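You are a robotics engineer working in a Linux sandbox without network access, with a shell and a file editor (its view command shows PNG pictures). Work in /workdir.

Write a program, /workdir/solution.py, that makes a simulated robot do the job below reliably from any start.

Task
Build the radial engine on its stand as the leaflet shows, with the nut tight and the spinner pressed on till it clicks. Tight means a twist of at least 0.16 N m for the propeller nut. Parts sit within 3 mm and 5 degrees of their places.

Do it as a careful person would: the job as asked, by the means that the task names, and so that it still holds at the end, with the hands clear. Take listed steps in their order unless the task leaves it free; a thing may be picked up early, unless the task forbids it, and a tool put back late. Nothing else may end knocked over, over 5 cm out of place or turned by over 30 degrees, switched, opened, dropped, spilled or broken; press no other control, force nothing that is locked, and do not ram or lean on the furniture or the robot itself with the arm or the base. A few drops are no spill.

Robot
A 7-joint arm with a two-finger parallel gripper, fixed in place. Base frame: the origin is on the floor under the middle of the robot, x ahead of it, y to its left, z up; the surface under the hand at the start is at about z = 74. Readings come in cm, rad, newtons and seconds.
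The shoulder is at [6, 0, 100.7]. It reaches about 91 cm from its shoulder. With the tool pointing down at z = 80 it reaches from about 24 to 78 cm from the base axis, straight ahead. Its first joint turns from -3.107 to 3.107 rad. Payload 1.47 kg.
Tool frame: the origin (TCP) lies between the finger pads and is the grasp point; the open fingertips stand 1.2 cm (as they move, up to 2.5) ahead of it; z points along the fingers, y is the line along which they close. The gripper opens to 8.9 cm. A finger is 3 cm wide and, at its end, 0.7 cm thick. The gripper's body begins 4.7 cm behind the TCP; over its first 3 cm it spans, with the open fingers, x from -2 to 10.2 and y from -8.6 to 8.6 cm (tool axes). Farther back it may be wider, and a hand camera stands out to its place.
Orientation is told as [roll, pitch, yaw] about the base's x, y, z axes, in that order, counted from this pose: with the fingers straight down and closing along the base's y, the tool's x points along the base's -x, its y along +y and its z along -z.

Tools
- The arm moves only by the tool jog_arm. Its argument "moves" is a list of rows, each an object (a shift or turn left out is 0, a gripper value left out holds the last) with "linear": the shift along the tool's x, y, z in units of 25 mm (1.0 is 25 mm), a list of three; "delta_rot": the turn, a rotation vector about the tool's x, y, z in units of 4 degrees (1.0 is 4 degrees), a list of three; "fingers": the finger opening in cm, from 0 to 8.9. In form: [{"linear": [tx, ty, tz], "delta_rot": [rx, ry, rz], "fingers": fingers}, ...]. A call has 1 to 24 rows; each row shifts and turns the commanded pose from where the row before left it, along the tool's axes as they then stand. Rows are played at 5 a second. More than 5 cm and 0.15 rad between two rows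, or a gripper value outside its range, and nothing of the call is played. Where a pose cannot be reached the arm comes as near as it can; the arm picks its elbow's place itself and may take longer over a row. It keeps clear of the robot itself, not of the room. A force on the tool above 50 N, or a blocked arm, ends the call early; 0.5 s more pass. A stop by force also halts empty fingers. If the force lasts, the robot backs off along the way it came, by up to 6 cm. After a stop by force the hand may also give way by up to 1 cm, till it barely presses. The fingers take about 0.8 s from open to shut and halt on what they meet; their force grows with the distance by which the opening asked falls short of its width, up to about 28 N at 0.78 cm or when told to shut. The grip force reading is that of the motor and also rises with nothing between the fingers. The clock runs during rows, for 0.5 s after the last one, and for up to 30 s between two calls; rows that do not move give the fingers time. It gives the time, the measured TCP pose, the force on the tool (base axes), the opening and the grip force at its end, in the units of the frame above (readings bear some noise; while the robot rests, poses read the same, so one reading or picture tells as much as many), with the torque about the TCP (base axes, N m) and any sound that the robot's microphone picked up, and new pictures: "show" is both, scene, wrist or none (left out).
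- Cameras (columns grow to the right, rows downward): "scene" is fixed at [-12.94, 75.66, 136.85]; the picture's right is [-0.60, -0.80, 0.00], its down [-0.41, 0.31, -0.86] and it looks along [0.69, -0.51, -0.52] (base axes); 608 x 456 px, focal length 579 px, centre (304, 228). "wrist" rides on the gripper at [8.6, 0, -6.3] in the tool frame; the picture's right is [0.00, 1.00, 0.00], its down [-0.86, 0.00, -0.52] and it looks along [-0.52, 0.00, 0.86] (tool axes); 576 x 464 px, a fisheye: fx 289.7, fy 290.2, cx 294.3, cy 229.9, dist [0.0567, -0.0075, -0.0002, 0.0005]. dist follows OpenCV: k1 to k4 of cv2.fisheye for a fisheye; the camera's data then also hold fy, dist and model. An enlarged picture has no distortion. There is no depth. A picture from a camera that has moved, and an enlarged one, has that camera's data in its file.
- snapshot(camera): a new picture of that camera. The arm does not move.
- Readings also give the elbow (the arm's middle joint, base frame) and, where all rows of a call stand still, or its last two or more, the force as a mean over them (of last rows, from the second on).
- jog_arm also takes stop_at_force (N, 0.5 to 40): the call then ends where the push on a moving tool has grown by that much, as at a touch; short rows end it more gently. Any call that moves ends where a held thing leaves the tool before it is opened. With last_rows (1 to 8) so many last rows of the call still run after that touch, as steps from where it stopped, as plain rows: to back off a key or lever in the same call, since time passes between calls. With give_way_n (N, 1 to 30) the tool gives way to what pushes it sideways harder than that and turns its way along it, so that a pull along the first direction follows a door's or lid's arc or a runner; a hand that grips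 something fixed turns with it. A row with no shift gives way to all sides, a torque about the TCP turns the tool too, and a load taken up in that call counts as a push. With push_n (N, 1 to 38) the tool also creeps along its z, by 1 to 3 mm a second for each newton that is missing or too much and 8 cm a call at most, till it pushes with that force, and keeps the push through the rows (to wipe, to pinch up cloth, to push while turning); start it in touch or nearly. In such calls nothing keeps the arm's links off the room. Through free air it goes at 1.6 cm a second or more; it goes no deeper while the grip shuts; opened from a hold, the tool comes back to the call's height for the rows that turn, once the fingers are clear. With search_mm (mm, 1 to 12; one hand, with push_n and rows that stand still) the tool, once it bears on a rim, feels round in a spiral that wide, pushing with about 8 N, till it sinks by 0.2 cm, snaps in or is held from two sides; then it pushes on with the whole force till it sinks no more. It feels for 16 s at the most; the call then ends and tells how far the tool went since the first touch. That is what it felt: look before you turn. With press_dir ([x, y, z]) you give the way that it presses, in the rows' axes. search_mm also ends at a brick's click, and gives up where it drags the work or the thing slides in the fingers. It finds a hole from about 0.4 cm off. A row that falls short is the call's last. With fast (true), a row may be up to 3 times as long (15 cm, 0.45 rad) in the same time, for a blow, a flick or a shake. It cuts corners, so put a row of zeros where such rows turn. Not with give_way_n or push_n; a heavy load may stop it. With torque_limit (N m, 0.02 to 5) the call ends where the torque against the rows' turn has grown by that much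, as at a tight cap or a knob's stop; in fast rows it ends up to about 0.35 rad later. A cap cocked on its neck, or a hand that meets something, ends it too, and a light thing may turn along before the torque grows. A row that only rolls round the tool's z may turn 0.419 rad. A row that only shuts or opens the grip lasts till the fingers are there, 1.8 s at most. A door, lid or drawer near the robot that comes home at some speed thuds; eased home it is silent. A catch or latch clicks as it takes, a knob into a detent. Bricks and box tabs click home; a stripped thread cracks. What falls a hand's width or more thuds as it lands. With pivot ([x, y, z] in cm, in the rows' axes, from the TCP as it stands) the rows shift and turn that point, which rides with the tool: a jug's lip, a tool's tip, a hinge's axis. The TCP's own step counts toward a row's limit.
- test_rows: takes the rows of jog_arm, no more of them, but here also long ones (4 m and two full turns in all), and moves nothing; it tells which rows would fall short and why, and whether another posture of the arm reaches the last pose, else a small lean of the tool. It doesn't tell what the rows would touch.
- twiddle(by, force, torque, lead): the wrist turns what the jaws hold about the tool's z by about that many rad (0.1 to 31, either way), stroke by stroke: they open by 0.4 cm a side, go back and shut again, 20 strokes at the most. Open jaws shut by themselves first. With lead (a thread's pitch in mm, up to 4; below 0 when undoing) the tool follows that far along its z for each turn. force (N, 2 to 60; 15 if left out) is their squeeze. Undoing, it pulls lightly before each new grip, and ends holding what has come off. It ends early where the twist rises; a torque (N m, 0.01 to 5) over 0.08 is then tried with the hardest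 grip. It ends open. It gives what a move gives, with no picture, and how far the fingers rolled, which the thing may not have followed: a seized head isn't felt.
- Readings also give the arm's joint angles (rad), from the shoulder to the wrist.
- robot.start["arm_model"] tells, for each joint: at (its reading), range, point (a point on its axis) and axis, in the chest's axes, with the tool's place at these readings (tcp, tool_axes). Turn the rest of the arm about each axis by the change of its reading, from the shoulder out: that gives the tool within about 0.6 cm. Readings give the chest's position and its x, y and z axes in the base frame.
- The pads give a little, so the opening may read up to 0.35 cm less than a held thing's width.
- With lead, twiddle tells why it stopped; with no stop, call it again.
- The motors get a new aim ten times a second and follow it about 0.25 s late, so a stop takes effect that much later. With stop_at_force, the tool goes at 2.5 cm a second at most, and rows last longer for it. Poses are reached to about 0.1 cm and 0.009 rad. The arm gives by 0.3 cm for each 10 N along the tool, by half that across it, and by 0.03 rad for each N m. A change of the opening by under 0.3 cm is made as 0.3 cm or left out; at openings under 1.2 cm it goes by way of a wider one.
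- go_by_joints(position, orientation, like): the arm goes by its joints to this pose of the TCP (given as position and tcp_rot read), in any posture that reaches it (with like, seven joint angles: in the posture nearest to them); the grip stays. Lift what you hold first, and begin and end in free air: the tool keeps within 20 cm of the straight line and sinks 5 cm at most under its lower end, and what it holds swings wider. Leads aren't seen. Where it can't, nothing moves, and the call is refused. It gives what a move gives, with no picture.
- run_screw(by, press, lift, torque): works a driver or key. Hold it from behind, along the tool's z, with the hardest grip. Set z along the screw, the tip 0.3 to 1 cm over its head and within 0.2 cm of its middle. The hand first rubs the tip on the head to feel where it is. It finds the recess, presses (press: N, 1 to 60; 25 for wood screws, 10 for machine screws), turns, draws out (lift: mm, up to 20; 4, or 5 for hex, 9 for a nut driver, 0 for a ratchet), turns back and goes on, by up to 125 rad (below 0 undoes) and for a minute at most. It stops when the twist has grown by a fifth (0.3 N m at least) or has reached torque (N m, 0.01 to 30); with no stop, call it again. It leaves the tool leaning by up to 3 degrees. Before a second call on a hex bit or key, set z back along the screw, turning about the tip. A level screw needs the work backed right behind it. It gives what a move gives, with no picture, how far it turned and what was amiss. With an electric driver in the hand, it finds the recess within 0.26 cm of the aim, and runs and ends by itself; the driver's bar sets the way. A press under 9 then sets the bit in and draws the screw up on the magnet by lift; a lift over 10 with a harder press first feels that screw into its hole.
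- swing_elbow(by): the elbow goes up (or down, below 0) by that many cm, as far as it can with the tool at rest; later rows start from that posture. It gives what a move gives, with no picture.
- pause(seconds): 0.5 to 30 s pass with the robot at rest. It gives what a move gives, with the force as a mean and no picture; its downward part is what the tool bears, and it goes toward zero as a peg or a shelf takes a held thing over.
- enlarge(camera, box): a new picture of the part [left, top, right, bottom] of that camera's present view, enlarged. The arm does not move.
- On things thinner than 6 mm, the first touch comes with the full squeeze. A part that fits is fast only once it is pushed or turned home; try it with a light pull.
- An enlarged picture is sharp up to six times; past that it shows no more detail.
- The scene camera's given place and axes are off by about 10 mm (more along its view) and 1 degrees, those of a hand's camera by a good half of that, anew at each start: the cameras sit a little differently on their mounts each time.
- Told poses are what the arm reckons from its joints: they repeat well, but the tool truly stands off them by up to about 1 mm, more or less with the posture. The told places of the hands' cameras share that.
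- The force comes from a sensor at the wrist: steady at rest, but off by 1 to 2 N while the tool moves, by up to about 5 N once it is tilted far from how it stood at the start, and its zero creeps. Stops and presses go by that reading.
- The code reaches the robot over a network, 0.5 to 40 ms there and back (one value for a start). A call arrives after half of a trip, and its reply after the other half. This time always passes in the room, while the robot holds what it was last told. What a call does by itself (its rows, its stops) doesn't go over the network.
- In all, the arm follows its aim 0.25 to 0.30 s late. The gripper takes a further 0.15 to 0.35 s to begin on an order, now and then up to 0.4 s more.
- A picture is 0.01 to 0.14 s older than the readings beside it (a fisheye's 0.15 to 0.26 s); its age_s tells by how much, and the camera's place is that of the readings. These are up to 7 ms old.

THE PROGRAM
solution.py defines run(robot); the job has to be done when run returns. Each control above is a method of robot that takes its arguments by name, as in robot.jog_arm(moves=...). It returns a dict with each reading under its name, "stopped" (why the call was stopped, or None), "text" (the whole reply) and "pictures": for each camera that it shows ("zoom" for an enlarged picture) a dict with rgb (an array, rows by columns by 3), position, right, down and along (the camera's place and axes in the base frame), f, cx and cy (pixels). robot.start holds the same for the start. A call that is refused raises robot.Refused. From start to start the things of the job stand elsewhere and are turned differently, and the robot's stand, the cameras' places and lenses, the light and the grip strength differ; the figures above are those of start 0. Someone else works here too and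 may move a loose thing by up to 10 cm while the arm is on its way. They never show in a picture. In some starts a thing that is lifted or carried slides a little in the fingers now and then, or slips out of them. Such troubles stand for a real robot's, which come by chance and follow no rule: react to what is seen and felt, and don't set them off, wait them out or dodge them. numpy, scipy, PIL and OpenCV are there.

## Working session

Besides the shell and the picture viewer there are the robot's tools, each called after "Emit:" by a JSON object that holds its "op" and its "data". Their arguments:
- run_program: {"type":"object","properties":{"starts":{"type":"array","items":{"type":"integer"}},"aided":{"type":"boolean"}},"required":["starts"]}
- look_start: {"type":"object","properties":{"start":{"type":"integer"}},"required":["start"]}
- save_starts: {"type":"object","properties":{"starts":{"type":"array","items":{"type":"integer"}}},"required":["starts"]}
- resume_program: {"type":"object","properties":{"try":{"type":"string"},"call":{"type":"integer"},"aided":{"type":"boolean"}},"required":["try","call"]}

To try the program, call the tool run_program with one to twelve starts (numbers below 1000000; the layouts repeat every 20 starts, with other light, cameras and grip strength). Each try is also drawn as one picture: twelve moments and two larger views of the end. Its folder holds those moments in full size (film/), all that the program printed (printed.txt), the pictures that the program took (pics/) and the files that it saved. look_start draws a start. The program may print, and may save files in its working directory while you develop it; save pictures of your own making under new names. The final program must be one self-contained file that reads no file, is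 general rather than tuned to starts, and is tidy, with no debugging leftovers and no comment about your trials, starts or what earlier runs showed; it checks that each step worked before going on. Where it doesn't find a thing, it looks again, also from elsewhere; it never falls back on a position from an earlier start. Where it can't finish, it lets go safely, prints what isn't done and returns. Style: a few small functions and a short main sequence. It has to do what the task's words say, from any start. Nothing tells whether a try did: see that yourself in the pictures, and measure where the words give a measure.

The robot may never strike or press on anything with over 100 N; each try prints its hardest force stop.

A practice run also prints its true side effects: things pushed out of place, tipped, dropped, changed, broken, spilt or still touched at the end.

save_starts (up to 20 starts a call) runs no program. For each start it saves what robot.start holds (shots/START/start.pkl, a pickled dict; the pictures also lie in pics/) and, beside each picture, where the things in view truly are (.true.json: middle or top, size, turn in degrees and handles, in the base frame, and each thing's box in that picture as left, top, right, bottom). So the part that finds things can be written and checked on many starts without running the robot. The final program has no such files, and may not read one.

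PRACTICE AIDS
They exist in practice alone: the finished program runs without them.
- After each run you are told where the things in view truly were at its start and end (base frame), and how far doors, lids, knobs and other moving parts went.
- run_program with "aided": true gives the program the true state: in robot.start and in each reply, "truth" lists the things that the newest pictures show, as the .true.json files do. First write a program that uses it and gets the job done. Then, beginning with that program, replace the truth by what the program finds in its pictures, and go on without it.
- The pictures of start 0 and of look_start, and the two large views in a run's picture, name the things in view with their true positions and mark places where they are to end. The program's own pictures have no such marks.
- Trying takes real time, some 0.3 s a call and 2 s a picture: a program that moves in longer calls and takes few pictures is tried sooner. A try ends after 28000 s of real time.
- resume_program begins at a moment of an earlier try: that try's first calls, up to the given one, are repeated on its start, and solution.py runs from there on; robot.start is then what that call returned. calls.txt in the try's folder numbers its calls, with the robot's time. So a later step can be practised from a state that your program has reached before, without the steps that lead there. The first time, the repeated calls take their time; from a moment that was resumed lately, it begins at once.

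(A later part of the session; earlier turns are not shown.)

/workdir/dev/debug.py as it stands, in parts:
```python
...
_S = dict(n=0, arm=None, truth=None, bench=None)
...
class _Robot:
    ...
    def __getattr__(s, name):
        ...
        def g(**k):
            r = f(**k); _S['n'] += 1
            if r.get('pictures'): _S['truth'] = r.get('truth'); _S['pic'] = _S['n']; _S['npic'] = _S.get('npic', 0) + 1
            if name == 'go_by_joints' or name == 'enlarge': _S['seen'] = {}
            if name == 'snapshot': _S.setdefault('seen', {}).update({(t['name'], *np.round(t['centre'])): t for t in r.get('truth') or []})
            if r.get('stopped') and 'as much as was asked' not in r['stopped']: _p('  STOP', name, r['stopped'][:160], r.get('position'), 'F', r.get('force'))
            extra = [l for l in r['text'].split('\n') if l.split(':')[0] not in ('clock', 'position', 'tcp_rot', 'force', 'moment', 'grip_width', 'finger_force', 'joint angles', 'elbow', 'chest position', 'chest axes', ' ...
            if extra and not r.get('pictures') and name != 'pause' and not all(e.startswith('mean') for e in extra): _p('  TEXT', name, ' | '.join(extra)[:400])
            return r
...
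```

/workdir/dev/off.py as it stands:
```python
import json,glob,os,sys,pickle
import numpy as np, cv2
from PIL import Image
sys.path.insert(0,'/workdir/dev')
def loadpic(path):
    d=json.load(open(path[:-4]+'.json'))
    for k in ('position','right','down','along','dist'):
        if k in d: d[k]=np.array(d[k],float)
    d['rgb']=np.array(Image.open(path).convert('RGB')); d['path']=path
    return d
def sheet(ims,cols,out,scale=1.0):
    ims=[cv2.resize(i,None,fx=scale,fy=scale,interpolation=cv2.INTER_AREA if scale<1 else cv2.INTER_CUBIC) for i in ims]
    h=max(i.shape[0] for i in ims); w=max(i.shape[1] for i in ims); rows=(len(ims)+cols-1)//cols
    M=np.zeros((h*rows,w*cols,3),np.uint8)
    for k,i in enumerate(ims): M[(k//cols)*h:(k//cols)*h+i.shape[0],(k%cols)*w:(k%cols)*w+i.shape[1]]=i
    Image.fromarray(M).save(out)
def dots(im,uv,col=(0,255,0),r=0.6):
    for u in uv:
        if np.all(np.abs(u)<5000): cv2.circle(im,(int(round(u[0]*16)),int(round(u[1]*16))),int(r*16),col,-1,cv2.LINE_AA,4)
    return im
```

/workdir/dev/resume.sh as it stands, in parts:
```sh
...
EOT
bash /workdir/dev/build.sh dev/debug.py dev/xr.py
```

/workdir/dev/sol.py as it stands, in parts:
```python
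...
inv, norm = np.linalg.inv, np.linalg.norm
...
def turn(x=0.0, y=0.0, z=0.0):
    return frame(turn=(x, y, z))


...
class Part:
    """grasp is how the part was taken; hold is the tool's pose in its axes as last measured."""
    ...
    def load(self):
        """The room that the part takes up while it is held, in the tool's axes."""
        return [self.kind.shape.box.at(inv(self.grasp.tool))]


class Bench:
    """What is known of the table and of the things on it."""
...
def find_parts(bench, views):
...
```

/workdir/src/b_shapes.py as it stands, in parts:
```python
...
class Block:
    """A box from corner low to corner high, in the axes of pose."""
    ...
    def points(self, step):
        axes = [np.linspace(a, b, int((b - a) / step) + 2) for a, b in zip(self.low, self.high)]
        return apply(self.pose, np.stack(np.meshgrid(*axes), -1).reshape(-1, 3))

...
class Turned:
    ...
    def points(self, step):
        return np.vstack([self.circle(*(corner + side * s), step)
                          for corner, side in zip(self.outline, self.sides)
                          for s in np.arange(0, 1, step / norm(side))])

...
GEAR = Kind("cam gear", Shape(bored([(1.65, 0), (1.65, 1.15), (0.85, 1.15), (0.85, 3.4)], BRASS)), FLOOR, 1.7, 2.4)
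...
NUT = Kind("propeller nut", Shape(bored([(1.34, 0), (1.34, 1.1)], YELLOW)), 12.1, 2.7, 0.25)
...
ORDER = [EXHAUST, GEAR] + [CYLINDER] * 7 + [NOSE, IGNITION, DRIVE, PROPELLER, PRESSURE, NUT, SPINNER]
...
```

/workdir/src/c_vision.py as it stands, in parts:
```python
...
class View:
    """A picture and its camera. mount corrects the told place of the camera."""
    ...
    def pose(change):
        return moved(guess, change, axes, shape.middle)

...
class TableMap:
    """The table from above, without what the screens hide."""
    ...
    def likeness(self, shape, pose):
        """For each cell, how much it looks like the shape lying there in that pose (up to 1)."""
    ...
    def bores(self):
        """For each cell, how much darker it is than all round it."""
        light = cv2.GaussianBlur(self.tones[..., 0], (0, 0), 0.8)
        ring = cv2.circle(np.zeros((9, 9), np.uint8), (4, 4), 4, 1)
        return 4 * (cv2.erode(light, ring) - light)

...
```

```bash
cd /workdir/dev; cat > maps.py <<'E'
from fits import *
import re, time
K={k.name:k for k in ORDER}
TN={'exhaust ring':'aust ring','cam gear':'cam gear','cylinder':'cylinder','nose case':'nose case','ignition ring':'tion ring','drive washer':'ve washer','propeller':'propeller','pressure washer':'re washer','propeller nut':'eller nut','spinner':'spinner'}
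def cases(pat):
    for d in sorted(glob.glob(f'/workdir/runs/{pat}*')):
        if not os.path.exists(d+'/points.pkl'): continue
        P=[]
        with open(d+'/points.pkl','rb') as f:
            while True:
                try: P.append(pickle.load(f))
                except EOFError: break
        W=sorted([p for p in glob.glob(d+'/pics/*wrist.png') if not os.path.basename(p).startswith('000_')],key=lambda p:int(os.path.basename(p).split('_')[0]))
        T=[(int(l[1:].split()[0]),l) for l in open(d+'/log.txt') if 'TRUTH' in l]
        if len(W)!=6*len(T): print('skip',d,len(W),len(T)); continue
        for i,(n,l) in enumerate(T):
            p=[p for p in P if p['n']==n]
            if not p: continue
            p=p[0]; truth=[(a.strip(),np.array(eval(b))) for a,b in re.findall(r'([a-z ]+)(\[.*?\])/',l.split('TRUTH')[1])]
            b=Bench(p['bearing']); b.front,b.stand=p['front'],p['stand']; b.leaflet=Block(*p['leaflet'][:2],pose=p['leaflet'][2]); b.built=[Part(K[a],c) for a,c in p['built']]
            yield os.path.basename(d),n,b,[View(loadpic(w),p['mount']) for w in W[6*i:6*i+6]],truth
if __name__=='__main__':
    tot=bad=0
    for pat in sys.argv[1:]:
        for d,n,b,views,truth in cases(pat):
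            t=time.time(); find_parts(b,views); out=[]
            for k in dict.fromkeys(ORDER[len(b.built):]):
                got=[p for p in b.loose if p.kind is k]
                if len(got)<ORDER[len(b.built):].count(k): out.append(f'MISSING {k.name}')
                for p in got:
                    e=min([norm(p.pose[:2,3]-c[:2]) for a,c in truth if a==TN[k.name]]+[99]); tot+=1
                    if e>1.3: out.append(f'{k.name} {p.pose[:2,3]} off {e:.1f}')
            bad+=len(out)
            if out: print(d,n,len(b.built),f'{time.time()-t:.1f}s',out,flush=True)
    print(tot,bad)
E
(python3 maps.py 041_ > /tmp/m1.txt &  python3 maps.py 027_ 022_ > /tmp/m2.txt; wait); cat /tmp/m1.txt /tmp/m2.txt
```

```text
041_start42 35 0 5.7s ['exhaust ring [57.61  9.25] off 99.0', 'cam gear [ 38.98 -17.93] off 99.0', 'cylinder [53.64 37.05] off 99.0', 'cylinder [40.25 42.07] off 99.0', 'cylinder [41.67 61.47] off 99.0', 'cylinder [43.86 51.06] off 99.0', 'cylinder [64.45 39.84] off 99.0', 'cylinder [64.22 19.84] off 99.0', 'cylinder [53.08 67.45] off 99.0', 'nose case [ 60.78 -19.16] off 99.0', 'ignition ring [61.4  -1.76] off 99.0', 'drive washer [ 48.59 -12.94] off 99.0', 'propeller [62.66 55.24] off 99.0', 'pressure washer [48.19 -6.94] off 99.0', 'propeller nut [39.02 20.07] off 99.0', 'spinner [39.02 14.27] off 99.0']
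041_start42 111 1 5.6s ['cam gear [ 37.57 -27.33] off 99.0', 'cylinder [40.25 42.07] off 99.0', 'cylinder [53.64 36.85] off 99.0', 'cylinder [64.22 20.04] off 99.0', 'cylinder [43.66 51.06] off 99.0', 'cylinder [41.87 61.27] off 99.0', 'cylinder [64.45 39.64] off 99.0', 'cylinder [52.68 67.45] off 99.0', 'nose case [ 60.78 -18.96] off 99.0', 'ignition ring [61.4  -1.96] off 99.0', 'drive washer [ 48.59 -12.94] off 99.0', 'propeller [62.66 55.24] off 99.0', 'pressure washer [48.19 -6.94] off 99.0', 'propeller nut [39.02 20.07] off 99.0', 'spinner [39.02 14.27] off 99.0']
041_start44 36 0 5.7s ['exhaust ring [ 75.41 -19.2 ] off 99.0', 'cam gear [52.    4.59] off 99.0', 'cylinder [46.38 25.98] off 99.0', 'cylinder [51.96 48.99] off 99.0', 'cylinder [60.17 36.99] off 99.0', 'cylinder [48.77 39.18] off 99.0', 'cylinder [63.56 54.  ] off 99.0', 'cylinder [53.95 63.39] off 99.0', 'cylinder [65.77 35.  ] off 99.0', 'nose case [57.81 -9.61] off 99.0', 'ignition ring [62.4   2.39] off 99.0', 'drive washer [54.38 30.19] off 99.0', 'propeller [70.77 43.2 ] off 99.0', 'pressure washer [66.41 -6.8 ] off 99.0', 'propeller nut [45.61 -7.42] off 99.0', 'spinner [ 48.61 -15.22] off 99.0']
041_start44 135 2 5.4s ['cylinder [46.38 25.98] off 99.0', 'cylinder [60.17 36.99] off 99.0', 'cylinder [51.96 48.99] off 99.0', 'cylinder [48.77 39.38] off 99.0', 'cylinder [53.95 63.59] off 99.0', 'cylinder [64.97 41.8 ] off 99.0', 'cylinder [63.56 54.  ] off 99.0', 'nose case [57.81 -9.61] off 99.0', 'ignition ring [62.4   2.39] off 99.0', 'drive washer [54.58 30.19] off 99.0', 'propeller [70.77 43.2 ] off 99.0', 'pressure washer [66.21 -7.  ] off 99.0', 'propeller nut [45.61 -7.42] off 99.0', 'spinner [ 48.61 -15.22] off 99.0']
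041_start44 194 2 5.3s ['cylinder [67.59  8.8 ] off 99.0', 'cylinder [51.96 48.99] off 99.0', 'cylinder [60.17 37.19] off 99.0', 'cylinder [63.76 54.  ] off 99.0', 'cylinder [53.95 63.39] off 99.0', 'cylinder [48.77 39.18] off 99.0', 'cylinder [64.97 41.6 ] off 99.0', 'nose case [58.01 -9.61] off 99.0', 'ignition ring [62.6   2.39] off 99.0', 'drive washer [54.58 30.19] off 99.0', 'propeller [70.77 43.2 ] off 99.0', 'pressure washer [66.41 -7.  ] off 99.0', 'propeller nut [45.61 -7.42] off 99.0', 'spinner [ 48.61 -15.22] off 99.0']
041_start44 551 12 4.0s ['propeller [67.37 39.  ] off 99.0', 'pressure washer [66.41 -7.  ] off 99.0', 'propeller nut [45.61 -7.42] off 99.0', 'spinner [ 48.61 -15.22] off 99.0']
041_start45 36 0 5.2s ['exhaust ring [53.63 -3.33] off 99.0', 'cam gear [40.46 19.97] off 99.0', 'cylinder [55.91 40.28] off 99.0', 'cylinder [42.98 57.99] off 99.0', 'cylinder [39.98 31.37] off 99.0', 'cylinder [46.48 44.82] off 99.0', 'cylinder [67.62 25.97] off 99.0', 'cylinder [54.8  55.88] off 99.0', 'cylinder [79.09 42.85] off 99.0', 'nose case [ 45.72 -16.79] off 99.0', 'ignition ring [ 66.89 -12.24] off 99.0', 'drive washer [40.78  2.37] off 99.0', 'propeller [61.2  56.52] off 99.0', 'pressure washer [66.77  3.96] off 99.0', 'propeller nut [45.35  7.81] off 99.0', 'spinner [55.74  8.48] off 99.0']
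041_start45 83 0 5.5s ['exhaust ring [55.07 -9.89] off 99.0', 'cam gear [40.47 19.82] off 99.0', 'cylinder [55.94 40.12] off 99.0', 'cylinder [40.   31.42] off 99.0', 'cylinder [43.02 58.04] off 99.0', 'cylinder [46.31 45.06] off 99.0', 'cylinder [67.63 26.  ] off 99.0', 'cylinder [54.64 55.71] off 99.0', 'cylinder [78.33 42.27] off 99.0', 'nose case [ 45.71 -16.75] off 99.0', 'ignition ring [ 66.88 -12.21] off 99.0', 'drive washer [40.79  2.42] off 99.0', 'propeller [61.23 56.36] off 99.0', 'pressure washer [66.58  3.99] off 99.0', 'propeller nut [45.35  7.85] off 99.0', 'spinner [55.75  8.52] off 99.0']
041_start45 395 9 4.3s ['nose case [ 46.11 -16.94] off 99.0', 'ignition ring [ 67.08 -12.21] off 99.0', 'drive washer [40.79  2.42] off 99.0', 'propeller [61.43 56.56] off 99.0', 'pressure washer [66.78  3.99] off 99.0', 'propeller nut [45.35  7.85] off 99.0', 'spinner [55.75  8.52] off 99.0']
041_start46 35 0 5.7s ['exhaust ring [61.02 -8.23] off 99.0', 'cam gear [60.55 21.77] off 99.0', 'cylinder [45.57 11.33] off 99.0', 'cylinder [46.52 34.94] off 99.0', 'cylinder [55.74 27.36] off 99.0', 'cylinder [53.15 22.35] off 99.0', 'cylinder [42.28 50.53] off 99.0', 'cylinder [49.09 48.94] off 99.0', 'cylinder [77.31 40.41] off 99.0', 'nose case [ 47.23 -10.86] off 99.0', 'ignition ring [ 77.26 -24.19] off 99.0', 'drive washer [ 54.86 -24.64] off 99.0', 'propeller [66.72 34.78] off 99.0', 'pressure washer [ 54.27 -31.45] off 99.0', 'propeller nut [73.  -1.8] off 99.0', 'spinner [ 48.65 -20.46] off 99.0']
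041_start46 110 1 5.5s ['cam gear [61.94 27.77] off 99.0', 'cylinder [46.52 34.94] off 99.0', 'cylinder [45.57 11.33] off 99.0', 'cylinder [42.28 50.53] off 99.0', 'cylinder [53.35 22.35] off 99.0', 'cylinder [55.74 27.36] off 99.0', 'cylinder [49.09 48.94] off 99.0', 'cylinder [77.31 40.61] off 99.0', 'nose case [ 47.03 -10.86] off 99.0', 'ignition ring [ 77.26 -24.19] off 99.0', 'drive washer [ 54.86 -24.64] off 99.0', 'propeller [66.52 34.58] off 99.0', 'pressure washer [ 54.07 -31.45] off 99.0', 'propeller nut [73.  -1.8] off 99.0', 'spinner [ 48.65 -20.46] off 99.0']
041_start47 35 0 5.6s ['exhaust ring [61.5  29.16] off 99.0', 'cam gear [31.53 31.26] off 99.0', 'cylinder [32.2  56.43] off 99.0', 'cylinder [23.58 57.17] off 99.0', 'cylinder [21.95 40.35] off 99.0', 'cylinder [13.79 50.  ] off 99.0', 'cylinder [ 2.67 62.35] off 99.0', 'cylinder [16.98 70.35] off 99.0', 'cylinder [39.44 63.33] off 99.0', 'nose case [50.83 47.02] off 99.0', 'ignition ring [64.96 10.05] off 99.0', 'drive washer [57.6  42.47] off 99.0', 'propeller [23.23 75.7 ] off 99.0', 'pressure washer [79.34 32.76] off 99.0', 'propeller nut [44.1  26.26] off 99.0', 'spinner [49.32 23.83] off 99.0']
041_start48 35 0 6.1s ['exhaust ring [ 44.01 -30.93] off 99.0', 'cam gear [ 60.7  -28.93] off 99.0', 'cylinder [44.84 -8.3 ] off 99.0', 'cylinder [60.38  7.55] off 99.0', 'cylinder [64.49 -1.63] off 99.0', 'cylinder [72.68 13.36] off 99.0', 'cylinder [57.   -6.31] off 99.0', 'cylinder [ 76.81 -17.89] off 99.0', 'cylinder [88.8 11.4] off 99.0', 'nose case [ 36.96 -49.6 ] off 99.0', 'ignition ring [ 24.63 -29.11] off 99.0', 'drive washer [ 42.58 -16.51] off 99.0', 'propeller [82.88 -5.29] off 99.0', 'pressure washer [ 14.32 -40.58] off 99.0', 'propeller nut [ 28.04 -37.87] off 99.0', 'spinner [ 24.94 -48.06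] off 99.0']
041_start48 369 9 4.5s ['nose case [ 46.99 -37.86] off 99.0', 'ignition ring [ 24.63 -29.11] off 99.0', 'drive washer [ 42.58 -16.22] off 99.0', 'propeller [82.88 -5.29] off 99.0', 'pressure washer [ 14.32 -40.58] off 99.0', 'propeller nut [ 28.04 -37.59] off 99.0', 'spinner [ 24.79 -47.92] off 99.0']
041_start49 35 0 5.6s ['exhaust ring [47.   40.14] off 99.0', 'cam gear [10.89 52.31] off 99.0', 'cylinder [ 9.16 61.07] off 99.0', 'cylinder [16.01 46.11] off 99.0', 'cylinder [21.18 60.98] off 99.0', 'cylinder [12.24 69.57] off 99.0', 'cylinder [-0.74 61.32] off 99.0', 'cylinder [ 4.01 77.18] off 99.0', 'cylinder [41.56 59.07] off 99.0', 'nose case [42.39 25.56] off 99.0', 'ignition ring [57.21 33.39] off 99.0', 'drive washer [19.01 38.06] off 99.0', 'propeller [26.38 72.17] off 99.0', 'pressure washer [32.34 25.94] off 99.0', 'propeller nut [50.72 29.69] off 99.0', 'spinner [48.5 17.8] off 99.0']
041_start49 82 0 5.8s ['exhaust ring [40.36 39.4 ] off 99.0', 'cam gear [10.83 52.31] off 99.0', 'cylinder [16.19 46.08] off 99.0', 'cylinder [ 9.43 61.08] off 99.0', 'cylinder [21.31 61.06] off 99.0', 'cylinder [12.55 69.56] off 99.0', 'cylinder [-0.61 61.24] off 99.0', 'cylinder [41.67 59.05] off 99.0', 'cylinder [ 4.22 77.07] off 99.0', 'nose case [42.46 25.68] off 99.0', 'ignition ring [57.18 33.29] off 99.0', 'drive washer [19.01 38.16] off 99.0', 'propeller [26.56 72.23] off 99.0', 'pressure washer [32.28 25.97] off 99.0', 'propeller nut [50.81 29.76] off 99.0', 'spinner [48.39 17.75] off 99.0']
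041_start49 591 15 0.9s ['spinner [39.78 26.39] off 99.0']
041_start50 32 0 5.8s ['exhaust ring [62.   41.37] off 99.0', 'cam gear [68.89 26.71] off 99.0', 'cylinder [33.75 57.73] off 99.0', 'cylinder [32.42 66.92] off 99.0', 'cylinder [39.11 39.52] off 99.0', 'cylinder [16.48 60.16] off 99.0', 'cylinder [24.46 72.8 ] off 99.0', 'cylinder [47.51 30.67] off 99.0', 'cylinder [ 8.07 69.87] off 99.0', 'nose case [77.75 34.55] off 99.0', 'ignition ring [73.76 17.13] off 99.0', 'drive washer [51.96 20.94] off 99.0', 'propeller [38.47 70.77] off 99.0', 'pressure washer [64.72 15.93] off 99.0', 'propeller nut [47.16 40.28] off 99.0', 'spinner [57.13 30.17] off 99.0']
041_start50 249 6 5.5s ['cylinder [24.26 59.79] off 99.0', 'cylinder [24.32 72.66] off 99.0', 'cylinder [ 7.93 70.01] off 99.0', 'nose case [77.61 34.69] off 99.0', 'ignition ring [73.76 17.13] off 99.0', 'drive washer [51.96 20.94] off 99.0', 'propeller [38.47 70.77] off 99.0', 'pressure washer [64.58 16.07] off 99.0', 'propeller nut [47.02 40.42] off 99.0', 'spinner [56.99 30.31] off 99.0']
041_start50 389 8 5.9s ['cylinder [31.37 54.18] off 99.0', 'nose case [77.89 34.69] off 99.0', 'ignition ring [73.76 17.13] off 99.0', 'drive washer [51.96 20.94] off 99.0', 'propeller [38.47 70.77] off 99.0', 'pressure washer [64.86 16.08] off 99.0', 'propeller nut [47.16 40.28] off 99.0', 'spinner [57.13 30.17] off 99.0']
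041_start50 502 10 4.1s ['ignition ring [68.05 24.72] off 99.0', 'drive washer [51.96 20.94] off 99.0', 'propeller [38.47 70.77] off 99.0', 'pressure washer [64.72 15.93] off 99.0', 'propeller nut [47.16 40.28] off 99.0', 'spinner [57.13 30.17] off 99.0']
041_start50 660 14 0.9s ['propeller nut [47.02 40.14] off 99.0', 'spinner [56.99 30.03] off 99.0']
041_start50 700 14 1.0s ['propeller nut [47.16 40.28] off 99.0', 'spinner [57.13 30.17] off 99.0']
041_start50 739 14 1.2s ['propeller nut [47.16 40.28] off 99.0', 'spinner [57.13 30.17] off 99.0']
041_start50 779 14 1.0s ['propeller nut [47.16 40.28] off 99.0', 'spinner [57.13 30.17] off 99.0']
041_start50 819 14 1.2s ['propeller nut [47.16 40.28] off 99.0', 'spinner [57.13 30.17] off 99.0']
041_start50 860 14 0.9s ['propeller nut [47.16 40.28] off 99.0', 'spinner [57.13 30.17] off 99.0']
041_start50 900 14 1.0s ['propeller nut [47.02 40.14] off 99.0', 'spinner [56.99 30.03] off 99.0']
041_start51 36 0 5.7s ['exhaust ring [66.59  8.36] off 99.0', 'cam gear [45.16 34.14] off 99.0', 'cylinder [54.75 36.55] off 99.0', 'cylinder [40.54 48.53] off 99.0', 'cylinder [45.15 40.14] off 99.0', 'cylinder [42.17 23.73] off 99.0', 'cylinder [51.73 51.54] off 99.0', 'cylinder [53.12 61.15] off 99.0', 'cylinder [72.15 41.37] off 99.0', 'nose case [49.    2.14] off 99.0', 'ignition ring [ 65.82 -16.64] off 99.0', 'drive washer [41.38 15.93] off 99.0', 'propeller [64.74 49.36] off 99.0', 'pressure washer [57.4   1.35] off 99.0', 'propeller nut [48.58 15.14] off 99.0', 'spinner [ 58.02 -19.25] off 99.0']
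041_start52 36 0 5.7s ['exhaust ring [58.6  -2.36] off 99.0', 'cam gear [40.01  9.66] off 99.0', 'cylinder [43.22 25.65] off 99.0', 'cylinder [43.83 38.45] off 99.0', 'cylinder [44.24 53.65] off 99.0', 'cylinder [36.63 48.06] off 99.0', 'cylinder [44.2   2.25] off 99.0', 'cylinder [52.43 37.45] off 99.0', 'cylinder [57.84 58.04] off 99.0', 'nose case [ 51.98 -26.95] off 99.0', 'ignition ring [ 41.59 -14.74] off 99.0', 'drive washer [65.41 11.24] off 99.0', 'propeller [66.63 39.04] off 99.0', 'pressure washer [ 61.99 -19.36] off 99.0', 'propeller nut [ 57.98 -34.76] off 99.0', 'spinner [37.6  -0.14] off 99.0']
041_start52 83 0 5.8s ['exhaust ring [54.8  -6.34] off 99.0', 'cam gear [40.    9.66] off 99.0', 'cylinder [43.19 25.66] off 99.0', 'cylinder [43.79 38.46] off 99.0', 'cylinder [36.59 48.06] off 99.0', 'cylinder [44.2   2.26] off 99.0', 'cylinder [52.39 37.46] off 99.0', 'cylinder [43.99 53.86] off 99.0', 'cylinder [57.79 58.06] off 99.0', 'nose case [ 51.81 -26.74] off 99.0', 'ignition ring [ 41.6  -14.74] off 99.0', 'drive washer [65.4  11.46] off 99.0', 'propeller [66.59 39.06] off 99.0', 'pressure washer [ 61.8  -19.34] off 99.0', 'propeller nut [ 58.01 -34.74] off 99.0', 'spinner [37.6  -0.14] off 99.0']
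041_start53 35 0 5.9s ['exhaust ring [60.61 -2.38] off 99.0', 'cam gear [ 49.87 -20.82] off 99.0', 'cylinder [45.64 45.17] off 99.0', 'cylinder [63.13 20.43] off 99.0', 'cylinder [40.4  56.75] off 99.0', 'cylinder [41.91 24.95] off 99.0', 'cylinder [38.04 44.34] off 99.0', 'cylinder [50.41 53.78] off 99.0', 'cylinder [75.86 41.27] off 99.0', 'nose case [45.43 -8.43] off 99.0', 'ignition ring [ 42.67 -18.44] off 99.0', 'drive washer [ 65.28 -22.76] off 99.0', 'propeller [57.44 45.61] off 99.0', 'pressure washer [37.39  3.94] off 99.0', 'propeller nut [ 44.7  -28.04] off 99.0', 'spinner [ 56.05 -15.2 ] off 99.0']
041_start53 266 6 5.9s ['cylinder [49.99  3.18] off 99.0', 'cylinder [40.4  56.75] off 99.0', 'cylinder [50.41 53.78] off 99.0', 'nose case [45.43 -8.43] off 99.0', 'ignition ring [ 42.67 -18.44] off 99.0', 'drive washer [ 65.28 -22.96] off 99.0', 'propeller [57.44 45.61] off 99.0', 'pressure washer [37.39  3.94] off 99.0', 'propeller nut [ 44.7  -28.24] off 99.0', 'spinner [ 56.05 -15.2 ] off 99.0']
041_start54 36 0 5.8s ['exhaust ring [ 72.42 -10.83] off 99.0', 'cam gear [73.18 12.37] off 99.0', 'cylinder [51.73 40.73] off 99.0', 'cylinder [52.76 23.33] off 99.0', 'cylinder [71.36 24.16] off 99.0', 'cylinder [46.36 20.92] off 99.0', 'cylinder [49.9  57.33] off 99.0', 'cylinder [61.16 24.55] off 99.0', 'cylinder [77.16 26.17] off 99.0', 'nose case [49.78 10.93] off 99.0', 'ignition ring [ 64.44 -25.05] off 99.0', 'drive washer [ 54.04 -20.86] off 99.0', 'propeller [67.93 43.16] off 99.0', 'pressure washer [52.01 -6.47] off 99.0', 'propeller nut [ 58.66 -36.06] off 99.0', 'spinner [ 52.02 -11.67] off 99.0']
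041_start54 110 1 5.3s ['cam gear [ 58.66 -36.06] off 99.0', 'cylinder [52.76 23.13] off 99.0', 'cylinder [51.73 40.73] off 99.0', 'cylinder [46.36 20.92] off 99.0', 'cylinder [71.36 23.96] off 99.0', 'cylinder [49.9  57.53] off 99.0', 'cylinder [61.16 24.75] off 99.0', 'cylinder [77.16 26.17] off 99.0', 'nose case [49.78 10.93] off 99.0', 'ignition ring [ 64.44 -25.05] off 99.0', 'drive washer [ 54.04 -20.86] off 99.0', 'propeller [67.73 43.16] off 99.0', 'pressure washer [51.81 -6.67] off 99.0', 'propeller nut [77.17 16.77] off 99.0', 'spinner [ 52.22 -11.67] off 99.0']
041_start54 153 1 5.8s ['cam gear [77.37 16.78] off 99.0', 'cylinder [51.73 40.73] off 99.0', 'cylinder [52.76 23.33] off 99.0', 'cylinder [71.56 24.17] off 99.0', 'cylinder [46.36 20.92] off 99.0', 'cylinder [49.9  57.13] off 99.0', 'cylinder [61.36 24.55] off 99.0', 'cylinder [77.16 26.17] off 99.0', 'nose case [49.78 10.93] off 99.0', 'ignition ring [ 64.44 -25.05] off 99.0', 'drive washer [ 54.04 -20.86] off 99.0', 'propeller [67.93 43.16] off 99.0', 'pressure washer [52.01 -6.47] off 99.0', 'propeller nut [ 58.66 -36.06] off 99.0', 'spinner [ 52.22 -11.67] off 99.0']
< truncated lines 37-76 >
...gnition ring [ 40.05 -18.19] off 99.0', 'drive washer [51.02 -7.17] off 99.0', 'propeller [60.49 44.66] off 99.0', 'pressure washer [67.6  -1.12] off 99.0', 'propeller nut [65.96 16.27] off 99.0', 'spinner [38.19  4.8 ] off 99.0']
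022_start15 116 0 5.0s ['exhaust ring [56.39  4.17] off 99.0', 'cam gear [50.75 31.76] off 99.0', 'cylinder [41.92 48.55] off 99.0', 'cylinder [37.97 18.94] off 99.0', 'cylinder [42.35 28.15] off 99.0', 'cylinder [43.69 61.75] off 99.0', 'cylinder [66.75 31.99] off 99.0', 'cylinder [67.31 53.59] off 99.0', 'cylinder [57.49 64.38] off 99.0', 'nose case [38.2  -2.66] off 99.0', 'ignition ring [ 40.03 -18.05] off 99.0', 'drive washer [51.01 -7.23] off 99.0', 'propeller [60.52 44.58] off 99.0', 'pressure washer [67.6  -1.01] off 99.0', 'propeller nut [65.97 16.19] off 99.0', 'spinner [38.19  4.94] off 99.0']
022_start15 154 0 5.3s ['exhaust ring [56.38  4.15] off 99.0', 'cam gear [50.8  31.92] off 99.0', 'cylinder [42.43 28.07] off 99.0', 'cylinder [38.08 18.84] off 99.0', 'cylinder [41.9  48.87] off 99.0', 'cylinder [43.62 61.68] off 99.0', 'cylinder [67.07 53.62] off 99.0', 'cylinder [66.6  32.22] off 99.0', 'cylinder [57.4  63.76] off 99.0', 'nose case [38.02 -2.76] off 99.0', 'ignition ring [ 40.11 -18.15] off 99.0', 'drive washer [51.05 -7.28] off 99.0', 'propeller [60.52 44.78] off 99.0', 'pressure washer [67.61 -1.18] off 99.0', 'propeller nut [66.1  16.22] off 99.0', 'spinner [38.17  4.84] off 99.0']
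022_start15 192 0 5.0s ['exhaust ring [56.39  4.21] off 99.0', 'cam gear [50.74 31.8 ] off 99.0', 'cylinder [42.55 28.18] off 99.0', 'cylinder [37.96 18.97] off 99.0', 'cylinder [41.71 48.78] off 99.0', 'cylinder [66.74 32.23] off 99.0', 'cylinder [43.68 60.78] off 99.0', 'cylinder [66.9  53.43] off 99.0', 'cylinder [57.48 63.41] off 99.0', 'nose case [38.01 -2.63] off 99.0', 'ignition ring [ 40.03 -18.02] off 99.0', 'drive washer [51.01 -7.2 ] off 99.0', 'propeller [60.51 44.62] off 99.0', 'pressure washer [67.6  -1.17] off 99.0', 'propeller nut [65.97 16.23] off 99.0', 'spinner [38.19  4.77] off 99.0']
022_start15 230 0 5.1s ['exhaust ring [56.37  4.25] off 99.0', 'cam gear [50.76 31.81] off 99.0', 'cylinder [42.38 28.14] off 99.0', 'cylinder [41.82 48.74] off 99.0', 'cylinder [43.73 61.55] off 99.0', 'cylinder [38.05 18.91] off 99.0', 'cylinder [67.19 53.54] off 99.0', 'cylinder [57.5  64.26] off 99.0', 'cylinder [66.75 32.13] off 99.0', 'nose case [38.02 -2.69] off 99.0', 'ignition ring [ 40.14 -18.08] off 99.0', 'drive washer [51.06 -7.19] off 99.0', 'propeller [60.46 44.68] off 99.0', 'pressure washer [67.61 -1.06] off 99.0', 'propeller nut [66.08 16.33] off 99.0', 'spinner [38.16  4.91] off 99.0']
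022_start15 268 0 5.0s ['exhaust ring [56.38  4.31] off 99.0', 'cam gear [50.63 31.88] off 99.0', 'cylinder [37.9  19.01] off 99.0', 'cylinder [42.45 28.03] off 99.0', 'cylinder [41.74 48.83] off 99.0', 'cylinder [66.63 32.16] off 99.0', 'cylinder [43.67 61.64] off 99.0', 'cylinder [67.12 53.36] off 99.0', 'cylinder [57.46 64.51] off 99.0', 'nose case [38.01 -2.59] off 99.0', 'ignition ring [ 40.1  -18.18] off 99.0', 'drive washer [51.04 -7.12] off 99.0', 'propeller [60.36 44.73] off 99.0', 'pressure washer [67.61 -1.03] off 99.0', 'propeller nut [65.91 16.36] off 99.0', 'spinner [38.18  4.81] off 99.0']
022_start15 306 0 5.2s ['exhaust ring [56.39  4.27] off 99.0', 'cam gear [50.72 31.85] off 99.0', 'cylinder [37.95 19.02] off 99.0', 'cylinder [42.53 28.03] off 99.0', 'cylinder [41.87 48.83] off 99.0', 'cylinder [43.64 61.63] off 99.0', 'cylinder [66.52 32.09] off 99.0', 'cylinder [66.86 53.49] off 99.0', 'cylinder [57.43 63.47] off 99.0', 'nose case [38.01 -2.58] off 99.0', 'ignition ring [ 40.05 -18.18] off 99.0', 'drive washer [51.02 -7.35] off 99.0', 'propeller [60.48 44.68] off 99.0', 'pressure washer [67.6  -1.11] off 99.0', 'propeller nut [65.96 16.29] off 99.0', 'spinner [38.19  4.82] off 99.0']
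022_start16 35 0 5.1s ['exhaust ring [60.08 19.96] off 99.0', 'cam gear [69.98 26.18] off 99.0', 'cylinder [31.09 67.62] off 99.0', 'cylinder [14.83 50.79] off 99.0', 'cylinder [20.06 34.53] off 99.0', 'cylinder [24.02 52.63] off 99.0', 'cylinder [30.38 24.77] off 99.0', 'cylinder [33.5  37.78] off 99.0', 'cylinder [40.42 16.14] off 99.0', 'nose case [70.12 12.18] off 99.0', 'ignition ring [62.77  1.72] off 99.0', 'drive washer [50.32  7.09] off 99.0', 'propeller [33.21 53.9 ] off 99.0', 'pressure washer [57.68  7.66] off 99.0', 'propeller nut [47.49 13.88] off 99.0', 'spinner [70.54 -1.26] off 99.0']
022_start16 103 1 5.1s ['cam gear [47.64 14.02] off 99.0', 'cylinder [20.2  34.67] off 99.0', 'cylinder [30.38 24.77] off 99.0', 'cylinder [24.02 52.63] off 99.0', 'cylinder [31.09 67.62] off 99.0', 'cylinder [14.69 50.94] off 99.0', 'cylinder [33.64 37.92] off 99.0', 'cylinder [40.42 16.43] off 99.0', 'nose case [70.12 12.18] off 99.0', 'ignition ring [62.77  1.72] off 99.0', 'drive washer [50.46  6.95] off 99.0', 'propeller [33.21 53.9 ] off 99.0', 'pressure washer [57.68  7.66] off 99.0', 'propeller nut [69.98 26.18] off 99.0', 'spinner [70.54 -1.26] off 99.0']
022_start17 35 0 5.3s ['exhaust ring [49.11 31.13] off 99.0', 'cam gear [39.61 24.24] off 99.0', 'cylinder [23.77 55.85] off 99.0', 'cylinder [ 4.55 57.64] off 99.0', 'cylinder [13.67 42.47] off 99.0', 'cylinder [18.52 52.06] off 99.0', 'cylinder [-4.15 72.39] off 99.0', 'cylinder [ 4.9  72.06] off 99.0', 'cylinder [26.99 79.6 ] off 99.0', 'nose case [41.4 14.2] off 99.0', 'ignition ring [65.91 22.71] off 99.0', 'drive washer [31.12 23.44] off 99.0', 'propeller [22.83 65.33] off 99.0', 'pressure washer [51.14 10.33] off 99.0', 'propeller nut [56.27 18.79] off 99.0', 'spinner [45.09 46.85] off 99.0']
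022_start17 77 0 5.2s ['exhaust ring [48.98 31.06] off 99.0', 'cam gear [39.78 24.14] off 99.0', 'cylinder [13.48 42.25] off 99.0', 'cylinder [ 4.58 57.66] off 99.0', 'cylinder [23.81 55.96] off 99.0', 'cylinder [-3.91 72.65] off 99.0', 'cylinder [ 5.   72.23] off 99.0', 'cylinder [18.72 52.  ] off 99.0', 'cylinder [27.07 79.01] off 99.0', 'nose case [41.33 14.1 ] off 99.0', 'ignition ring [65.94 22.57] off 99.0', 'drive washer [31.15 23.43] off 99.0', 'propeller [22.96 65.29] off 99.0', 'pressure washer [51.09 10.27] off 99.0', 'propeller nut [56.47 18.76] off 99.0', 'spinner [45.16 46.76] off 99.0']
022_start17 117 0 5.3s ['exhaust ring [49.08 31.18] off 99.0', 'cam gear [39.71 24.15] off 99.0', 'cylinder [ 4.63 57.8 ] off 99.0', 'cylinder [23.71 55.89] off 99.0', 'cylinder [18.61 51.95] off 99.0', 'cylinder [-4.22 72.4 ] off 99.0', 'cylinder [13.62 42.49] off 99.0', 'cylinder [ 4.97 72.22] off 99.0', 'cylinder [27.2  79.63] off 99.0', 'nose case [41.37 14.24] off 99.0', 'ignition ring [66.01 22.63] off 99.0', 'drive washer [31.09 23.47] off 99.0', 'propeller [22.9  65.51] off 99.0', 'pressure washer [51.12 10.39] off 99.0', 'propeller nut [56.38 18.71] off 99.0', 'spinner [45.03 46.9 ] off 99.0']
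022_start17 155 0 5.1s ['exhaust ring [49.12 31.15] off 99.0', 'cam gear [39.77 24.11] off 99.0', 'cylinder [13.66 42.43] off 99.0', 'cylinder [ 4.65 57.73] off 99.0', 'cylinder [23.74 55.83] off 99.0', 'cylinder [18.49 52.03] off 99.0', 'cylinder [-3.93 72.6 ] off 99.0', 'cylinder [ 4.98 72.15] off 99.0', 'cylinder [27.06 79.73] off 99.0', 'nose case [41.44 14.2 ] off 99.0', 'ignition ring [66.07 22.62] off 99.0', 'drive washer [31.28 23.29] off 99.0', 'propeller [22.92 65.45] off 99.0', 'pressure washer [51.18 10.36] off 99.0', 'propeller nut [56.44 18.69] off 99.0', 'spinner [45.07 46.86] off 99.0']
022_start17 193 0 5.1s ['exhaust ring [48.97 31.12] off 99.0', 'cam gear [39.79 24.17] off 99.0', 'cylinder [ 4.5 57.6] off 99.0', 'cylinder [13.58 42.35] off 99.0', 'cylinder [23.73 55.95] off 99.0', 'cylinder [18.51 52.12] off 99.0', 'cylinder [-4.17 72.71] off 99.0', 'cylinder [ 5.03 72.03] off 99.0', 'cylinder [26.93 79.29] off 99.0', 'nose case [41.37 14.13] off 99.0', 'ignition ring [65.96 22.68] off 99.0', 'drive washer [31.17 23.44] off 99.0', 'propeller [22.86 65.28] off 99.0', 'pressure washer [51.14 10.34] off 99.0', 'propeller nut [56.35 18.69] off 99.0', 'spinner [44.97 46.95] off 99.0']
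022_start17 233 0 5.0s ['exhaust ring [49.12 31.13] off 99.0', 'cam gear [39.62 24.24] off 99.0', 'cylinder [13.67 42.45] off 99.0', 'cylinder [18.52 52.05] off 99.0', 'cylinder [-4.03 72.5 ] off 99.0', 'cylinder [ 4.68 57.76] off 99.0', 'cylinder [23.91 55.98] off 99.0', 'cylinder [ 5.02 72.18] off 99.0', 'cylinder [27.12 79.73] off 99.0', 'nose case [41.42 14.19] off 99.0', 'ignition ring [66.2  22.72] off 99.0', 'drive washer [31.13 23.43] off 99.0', 'propeller [22.96 65.46] off 99.0', 'pressure washer [51.16 10.34] off 99.0', 'propeller nut [56.57 18.8 ] off 99.0', 'spinner [45.08 46.85] off 99.0']
022_start17 272 0 4.8s ['exhaust ring [49.11 31.14] off 99.0', 'cam gear [39.74 24.11] off 99.0', 'cylinder [23.76 55.86] off 99.0', 'cylinder [ 4.54 57.64] off 99.0', 'cylinder [18.51 52.06] off 99.0', 'cylinder [13.66 42.47] off 99.0', 'cylinder [-4.17 72.39] off 99.0', 'cylinder [ 4.88 72.06] off 99.0', 'cylinder [26.98 79.6 ] off 99.0', 'nose case [41.4 14.2] off 99.0', 'ignition ring [66.04 22.86] off 99.0', 'drive washer [31.26 23.3 ] off 99.0', 'propeller [22.82 65.34] off 99.0', 'pressure washer [51.14 10.34] off 99.0', 'propeller nut [56.27 18.8 ] off 99.0', 'spinner [45.08 46.85] off 99.0']
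022_start17 310 0 5.1s ['exhaust ring [48.98 31.06] off 99.0', 'cam gear [39.78 24.13] off 99.0', 'cylinder [ 4.58 57.66] off 99.0', 'cylinder [13.48 42.24] off 99.0', 'cylinder [23.67 55.82] off 99.0', 'cylinder [ 5.01 71.95] off 99.0', 'cylinder [-3.9  72.66] off 99.0', 'cylinder [18.44 52.  ] off 99.0', 'cylinder [27.07 79.29] off 99.0', 'nose case [41.34 14.09] off 99.0', 'ignition ring [65.95 22.57] off 99.0', 'drive washer [31.16 23.43] off 99.0', 'propeller [22.97 65.29] off 99.0', 'pressure washer [51.09 10.27] off 99.0', 'propeller nut [56.47 18.76] off 99.0', 'spinner [45.16 46.76] off 99.0']
022_start18 35 0 5.0s ['exhaust ring [50.2  -1.26] off 99.0', 'cam gear [59.22  9.92] off 99.0', 'cylinder [37.08 40.17] off 99.0', 'cylinder [30.69 44.78] off 99.0', 'cylinder [50.49 42.94] off 99.0', 'cylinder [46.06 31.95] off 99.0', 'cylinder [38.11 57.77] off 99.0', 'cylinder [44.1  50.15] off 99.0', 'cylinder [34.04 17.97] off 99.0', 'nose case [36.19 -6.83] off 99.0', 'ignition ring [ 59.97 -14.48] off 99.0', 'drive washer [ 41.96 -21.04] off 99.0', 'propeller [60.26 32.72] off 99.0', 'pressure washer [ 68.17 -15.09] off 99.0', 'propeller nut [ 56.14 -29.87] off 99.0', 'spinner [ 50.97 -16.46] off 99.0']
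022_start19 35 0 5.2s ['exhaust ring [73.27 32.11] off 99.0', 'cam gear [14.07 54.22] off 99.0', 'cylinder [ 9.66 61.7 ] off 99.0', 'cylinder [24.95 56.39] off 99.0', 'cylinder [12.45 70.2 ] off 99.0', 'cylinder [40.79 57.58] off 99.0', 'cylinder [39.89 33.39] off 99.0', 'cylinder [ 7.04 79.23] off 99.0', 'cylinder [31.14 64.61] off 99.0', 'nose case [63.18  7.74] off 99.0', 'ignition ring [31.44 24.02] off 99.0', 'drive washer [56.88 29.22] off 99.0', 'propeller [18.64 78.14] off 99.0', 'pressure washer [55.96 10.4 ] off 99.0', 'propeller nut [46.45 20.69] off 99.0', 'spinner [57.4  40.81] off 99.0']
022_start19 108 1 5.1s ['cam gear [ 6.87 51.51] off 99.0', 'cylinder [ 9.66 61.7 ] off 99.0', 'cylinder [24.95 56.39] off 99.0', 'cylinder [12.45 69.91] off 99.0', 'cylinder [40.79 57.58] off 99.0', 'cylinder [39.47 33.25] off 99.0', 'cylinder [31.14 64.61] off 99.0', 'cylinder [ 7.33 79.23] off 99.0', 'nose case [63.18  7.74] off 99.0', 'ignition ring [31.44 24.02] off 99.0', 'drive washer [56.88 29.22] off 99.0', 'propeller [18.64 78.14] off 99.0', 'pressure washer [55.96 10.4 ] off 99.0', 'propeller nut [46.45 20.69] off 99.0', 'spinner [57.4  40.81] off 99.0']
022_start5 37 0 5.0s ['exhaust ring [53.79 -3.29] off 99.0', 'cam gear [40.45 19.94] off 99.0', 'cylinder [42.95 58.13] off 99.0', 'cylinder [39.88 31.54] off 99.0', 'cylinder [55.71 40.3 ] off 99.0', 'cylinder [46.32 44.93] off 99.0', 'cylinder [67.47 26.07] off 99.0', 'cylinder [54.75 56.1 ] off 99.0', 'cylinder [78.71 42.64] off 99.0', 'nose case [ 45.96 -16.67] off 99.0', 'ignition ring [ 66.97 -12.13] off 99.0', 'drive washer [40.81  2.54] off 99.0', 'propeller [61.35 56.69] off 99.0', 'pressure washer [66.81  4.07] off 99.0', 'propeller nut [45.42  7.73] off 99.0', 'spinner [55.62  8.5 ] off 99.0']
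022_start6 35 0 5.0s ['exhaust ring [61.15 -8.2 ] off 99.0', 'cam gear [60.73 21.8 ] off 99.0', 'cylinder [42.51 50.51] off 99.0', 'cylinder [49.3  49.07] off 99.0', 'cylinder [55.77 27.43] off 99.0', 'cylinder [46.61 34.89] off 99.0', 'cylinder [53.34 22.45] off 99.0', 'cylinder [45.47 11.49] off 99.0', 'cylinder [77.65 40.7 ] off 99.0', 'nose case [ 47.33 -10.92] off 99.0', 'ignition ring [ 77.45 -24.3 ] off 99.0', 'drive washer [ 55.05 -24.56] off 99.0', 'propeller [66.81 34.56] off 99.0', 'pressure washer [ 54.41 -31.36] off 99.0', 'propeller nut [73.19 -1.67] off 99.0', 'spinner [ 48.68 -20.33] off 99.0']
022_start6 307 7 5.2s ['cylinder [42.31 50.51] off 99.0', 'cylinder [55.03 38.04] off 99.0', 'nose case [ 47.14 -10.72] off 99.0', 'ignition ring [ 77.25 -24.1 ] off 99.0', 'drive washer [ 55.05 -24.36] off 99.0', 'propeller [66.81 34.76] off 99.0', 'pressure washer [ 54.41 -31.16] off 99.0', 'propeller nut [72.99 -1.67] off 99.0', 'spinner [ 48.68 -20.33] off 99.0']
022_start6 363 7 5.0s ['cylinder [42.51 50.51] off 99.0', 'cylinder [62.18 -3.01] off 99.0', 'nose case [ 47.33 -10.92] off 99.0', 'ignition ring [ 77.45 -24.3 ] off 99.0', 'drive washer [ 55.05 -24.56] off 99.0', 'propeller [66.81 34.56] off 99.0', 'pressure washer [ 54.41 -31.36] off 99.0', 'propeller nut [73.19 -1.67] off 99.0', 'spinner [ 48.88 -20.33] off 99.0']
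022_start6 588 13 1.0s ['pressure washer [ 58.3  -16.78] off 99.0', 'propeller nut [72.99 -1.67] off 99.0', 'spinner [ 48.88 -20.33] off 99.0']
022_start9 35 0 5.4s ['exhaust ring [46.69 40.17] off 99.0', 'cam gear [10.57 52.3 ] off 99.0', 'cylinder [15.98 46.11] off 99.0', 'cylinder [ 8.98 60.92] off 99.0', 'cylinder [-0.92 61.16] off 99.0', 'cylinder [12.19 69.56] off 99.0', 'cylinder [20.86 60.98] off 99.0', 'cylinder [ 3.81 77.02] off 99.0', 'cylinder [41.37 58.96] off 99.0', 'nose case [42.38 25.58] off 99.0', 'ignition ring [57.19 33.43] off 99.0', 'drive washer [18.7  38.06] off 99.0', 'propeller [26.18 72.03] off 99.0', 'pressure washer [32.05 25.96] off 99.0', 'propeller nut [50.56 29.87] off 99.0', 'spinner [48.21 17.83] off 99.0']
843 845
```

```bash
cd /workdir/dev; python3 - <<'E'
s=open('debug.py').read()
s=s.replace("if name == 'go_by_joints' or name == 'enlarge': _S['seen'] = {}","if name == 'snapshot' and _S.get('last') != 'snapshot': _S['seen'] = {}\n            if r.get('pictures'): _S['last'] = name")
open('debug.py','w').write(s)
E
ls ../shots | tr '\n' ' '; ls ../shots/0 ../shots/0/pics; python3 -c "
import json,glob
f=glob.glob('/workdir/shots/0/pics/*scene*.true.json')[0]; d=json.load(open(f)); print(str(d)[:400])"
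```

```text
0 1 10 11 12 13 14 15 16 17 18 19 2 3 4 5 6 7 8 9 ../shots/0:
pics
start.pkl

../shots/0/pics:
000_scene.json
000_scene.png
000_scene.true.json
000_wrist.json
000_wrist.png
000_wrist.true.json
{'time_s': 0.0, 'things': [{'name': 'exhaust ring', 'centre': [55.4, 3.5, 74.7], 'size': [12.4, 12.4, 1.4], 'yaw': -147.0, 'tilt': 0, 'foot_top_z': [74.0, 75.4], 'box': [366, 220, 430, 258]}, {'name': 'cam gear', 'centre': [39.0, -16.2, 75.7], 'size': [3.3, 3.3, 3.4], 'yaw': -39.0, 'tilt': 0, 'foot_top_z': [74.0, 77.4], 'box': [521, 227, 540, 249]}, {'name': 'nose case', 'centre': [40.3, -3.1, 75.
```

```bash
cd /workdir/dev; python3 - <<'E'
s=open('maps.py').read()
s=s.replace("""truth=[(a.strip(),np.array(eval(b))) for a,b in re.findall(r'([a-z ]+)(\\[.*?\\])/',l.split('TRUTH')[1])]""",
"""truth=[(a.strip(),np.array(eval(b))) for a,b in re.findall(r'([a-z ]+)(\\[.*?\\])/',l.split('TRUTH')[1])]
            if not truth:
                if p['built'] or i: continue
                truth=[(t['name'][-9:].strip(),np.array(t['centre'])) for c in ('scene','wrist') for t in json.load(open(f"/workdir/shots/{int(d.split('start')[1])%20}/pics/000_{c}.true.json"))['things']]""")
s=s.replace("if out: print(d,n,len(b.built),f'{time.time()-t:.1f}s',out,flush=True)","if out: print(d,n,len(b.built),str(out)[:200],flush=True)")
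open('maps.py','w').write(s)
E
cat > t16.py <<'E'
from maps import *
for pat in sys.argv[1:]:
  for d,n,b,views,truth in cases(pat):
    T=TableMap(views,b.front,[b.leaflet]); M=[T.likeness(k.shape,turn()) for k in (GEAR,NUT)]+[T.bores()]
    out=[]
    for name in ('cam gear','eller nut','ve washer'):
        c=[c for a,c in truth if a==name]
        if not c: out.append('-'); continue
        near=norm(T.places[...,:2]-c[0][:2],axis=-1)<1.0
        out.append(' '.join(f'{m[near].max():.2f}' for m in M))
    print(d[-7:],' | '.join(out),flush=True)
E
(python3 t16.py 041_ 021_ > /tmp/m1.txt &  python3 t16.py 027_ 022_ > /tmp/m2.txt; wait); echo "at gear: G N bore | at nut | at drive"; cat /tmp/m1.txt /tmp/m2.txt | grep -v skip | cut -c1-80 | head -50
```

```text
at gear: G N bore | at nut | at drive
start42 0.89 0.74 0.22 | 0.89 0.88 1.08 | 0.31 0.20 1.77
start44 0.91 0.79 0.83 | 0.79 0.92 1.82 | 0.04 0.01 1.95
start45 0.92 0.79 0.81 | 0.85 0.90 1.31 | 0.33 0.24 1.69
start46 0.93 0.81 0.73 | 0.91 0.91 0.94 | 0.47 0.37 1.59
start47 0.91 0.78 0.41 | 0.87 0.91 1.24 | 0.41 0.34 1.37
start48 0.91 0.78 1.44 | 0.84 0.89 1.64 | 0.13 0.09 1.88
start49 0.92 0.84 1.13 | 0.88 0.86 0.94 | 0.31 0.22 1.70
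start50 0.92 0.80 0.79 | 0.87 0.91 0.68 | 0.27 0.21 1.81
start51 0.94 0.83 0.83 | 0.80 0.89 1.45 | 0.30 0.23 1.75
start52 0.90 0.73 0.07 | 0.88 0.85 0.81 | 0.37 0.30 1.36
start53 0.90 0.78 0.71 | 0.88 0.90 1.18 | 0.51 0.39 1.37
start54 0.93 0.80 0.53 | 0.90 0.83 0.97 | 0.47 0.35 1.83
start10 0.91 0.76 1.59 | 0.86 0.92 0.88 | 0.29 0.22 1.98
start10 0.49 0.42 0.21 | 0.89 0.87 0.67 | 0.49 0.42 0.21
start10 0.42 0.38 0.32 | 0.42 0.38 0.32 | 0.42 0.38 0.32
start10 0.52 0.41 0.13 | 0.52 0.41 0.13 | 0.52 0.41 0.13
start10 0.47 0.38 0.11 | 0.48 0.38 0.11 | 0.47 0.38 0.11
start11 0.92 0.86 0.98 | 0.82 0.91 1.24 | 0.26 0.17 1.71
start11 0.93 0.86 0.76 | 0.80 0.93 1.50 | 0.18 0.12 1.68
start11 0.92 0.81 0.77 | 0.82 0.93 1.54 | 0.23 0.16 1.71
start11 0.92 0.82 0.99 | 0.79 0.91 1.61 | 0.24 0.17 1.61
start11 0.93 0.86 0.61 | 0.79 0.93 1.35 | 0.19 0.13 1.61
start11 0.92 0.82 0.85 | 0.82 0.93 1.61 | 0.23 0.16 1.53
_start3 0.93 0.82 0.55 | 0.80 0.85 1.67 | 0.13 0.05 2.73
_start3 0.60 0.51 0.29 | 0.86 0.91 1.34 | 0.17 0.09 2.60
_start3 0.60 0.51 0.33 | 0.78 0.81 1.75 | 0.11 0.03 2.59
_start3 0.59 0.49 -0.12 | 0.81 0.87 1.55 | 0.11 0.03 2.72
_start3 0.60 0.52 0.21 | 0.86 0.91 1.24 | 0.17 0.09 2.60
_start3 0.59 0.51 0.18 | 0.78 0.82 1.70 | 0.11 0.03 2.64
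_start5 0.91 0.76 0.60 | 0.82 0.82 1.53 | 0.31 0.21 2.32
_start5 0.93 0.78 0.57 | 0.80 0.84 1.31 | 0.27 0.18 2.28
_start5 0.68 0.54 0.36 | 0.84 0.84 1.43 | 0.31 0.22 2.39
_start5 0.68 0.54 0.17 | 0.82 0.84 1.41 | 0.29 0.20 2.30
_start5 0.66 0.53 0.18 | 0.80 0.84 1.32 | 0.24 0.16 2.18
_start5 0.69 0.55 0.44 | 0.84 0.85 1.45 | 0.30 0.21 2.33
_start5 0.68 0.53 0.20 | 0.82 0.84 1.24 | 0.29 0.20 2.20
_start6 0.92 0.89 1.74 | 0.88 0.91 1.24 | 0.48 0.36 1.58
_start6 0.66 0.52 -0.03 | 0.91 0.88 0.82 | 0.51 0.38 1.34
_start6 0.64 0.49 0.24 | 0.89 0.86 0.55 | 0.47 0.34 1.65
_start6 0.65 0.51 -0.04 | 0.90 0.88 0.59 | 0.51 0.37 1.45
_start6 0.66 0.52 -0.12 | 0.91 0.89 0.88 | 0.51 0.39 1.40
_start6 0.65 0.50 0.14 | 0.89 0.86 0.57 | 0.47 0.34 1.71
_start7 0.91 0.80 0.60 | 0.84 0.92 1.21 | 0.38 0.31 1.09
_start7 0.54 0.43 0.16 | 0.54 0.43 0.16 | 0.54 0.43 0.16
_start8 0.91 0.77 0.91 | 0.86 0.90 1.22 | 0.19 0.13 1.82
_start8 0.92 0.77 0.10 | 0.88 0.88 1.21 | 0.24 0.16 2.04
_start8 0.65 0.50 0.08 | 0.84 0.86 1.43 | 0.65 0.50 0.04
_start8 0.65 0.51 -0.08 | 0.86 0.87 1.32 | 0.65 0.51 -0.08
_start8 0.57 0.46 -0.15 | 0.88 0.86 1.08 | 0.56 0.45 -0.14
_start8 0.65 0.50 0.06 | 0.85 0.85 1.37 | 0.65 0.50 0.05
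```

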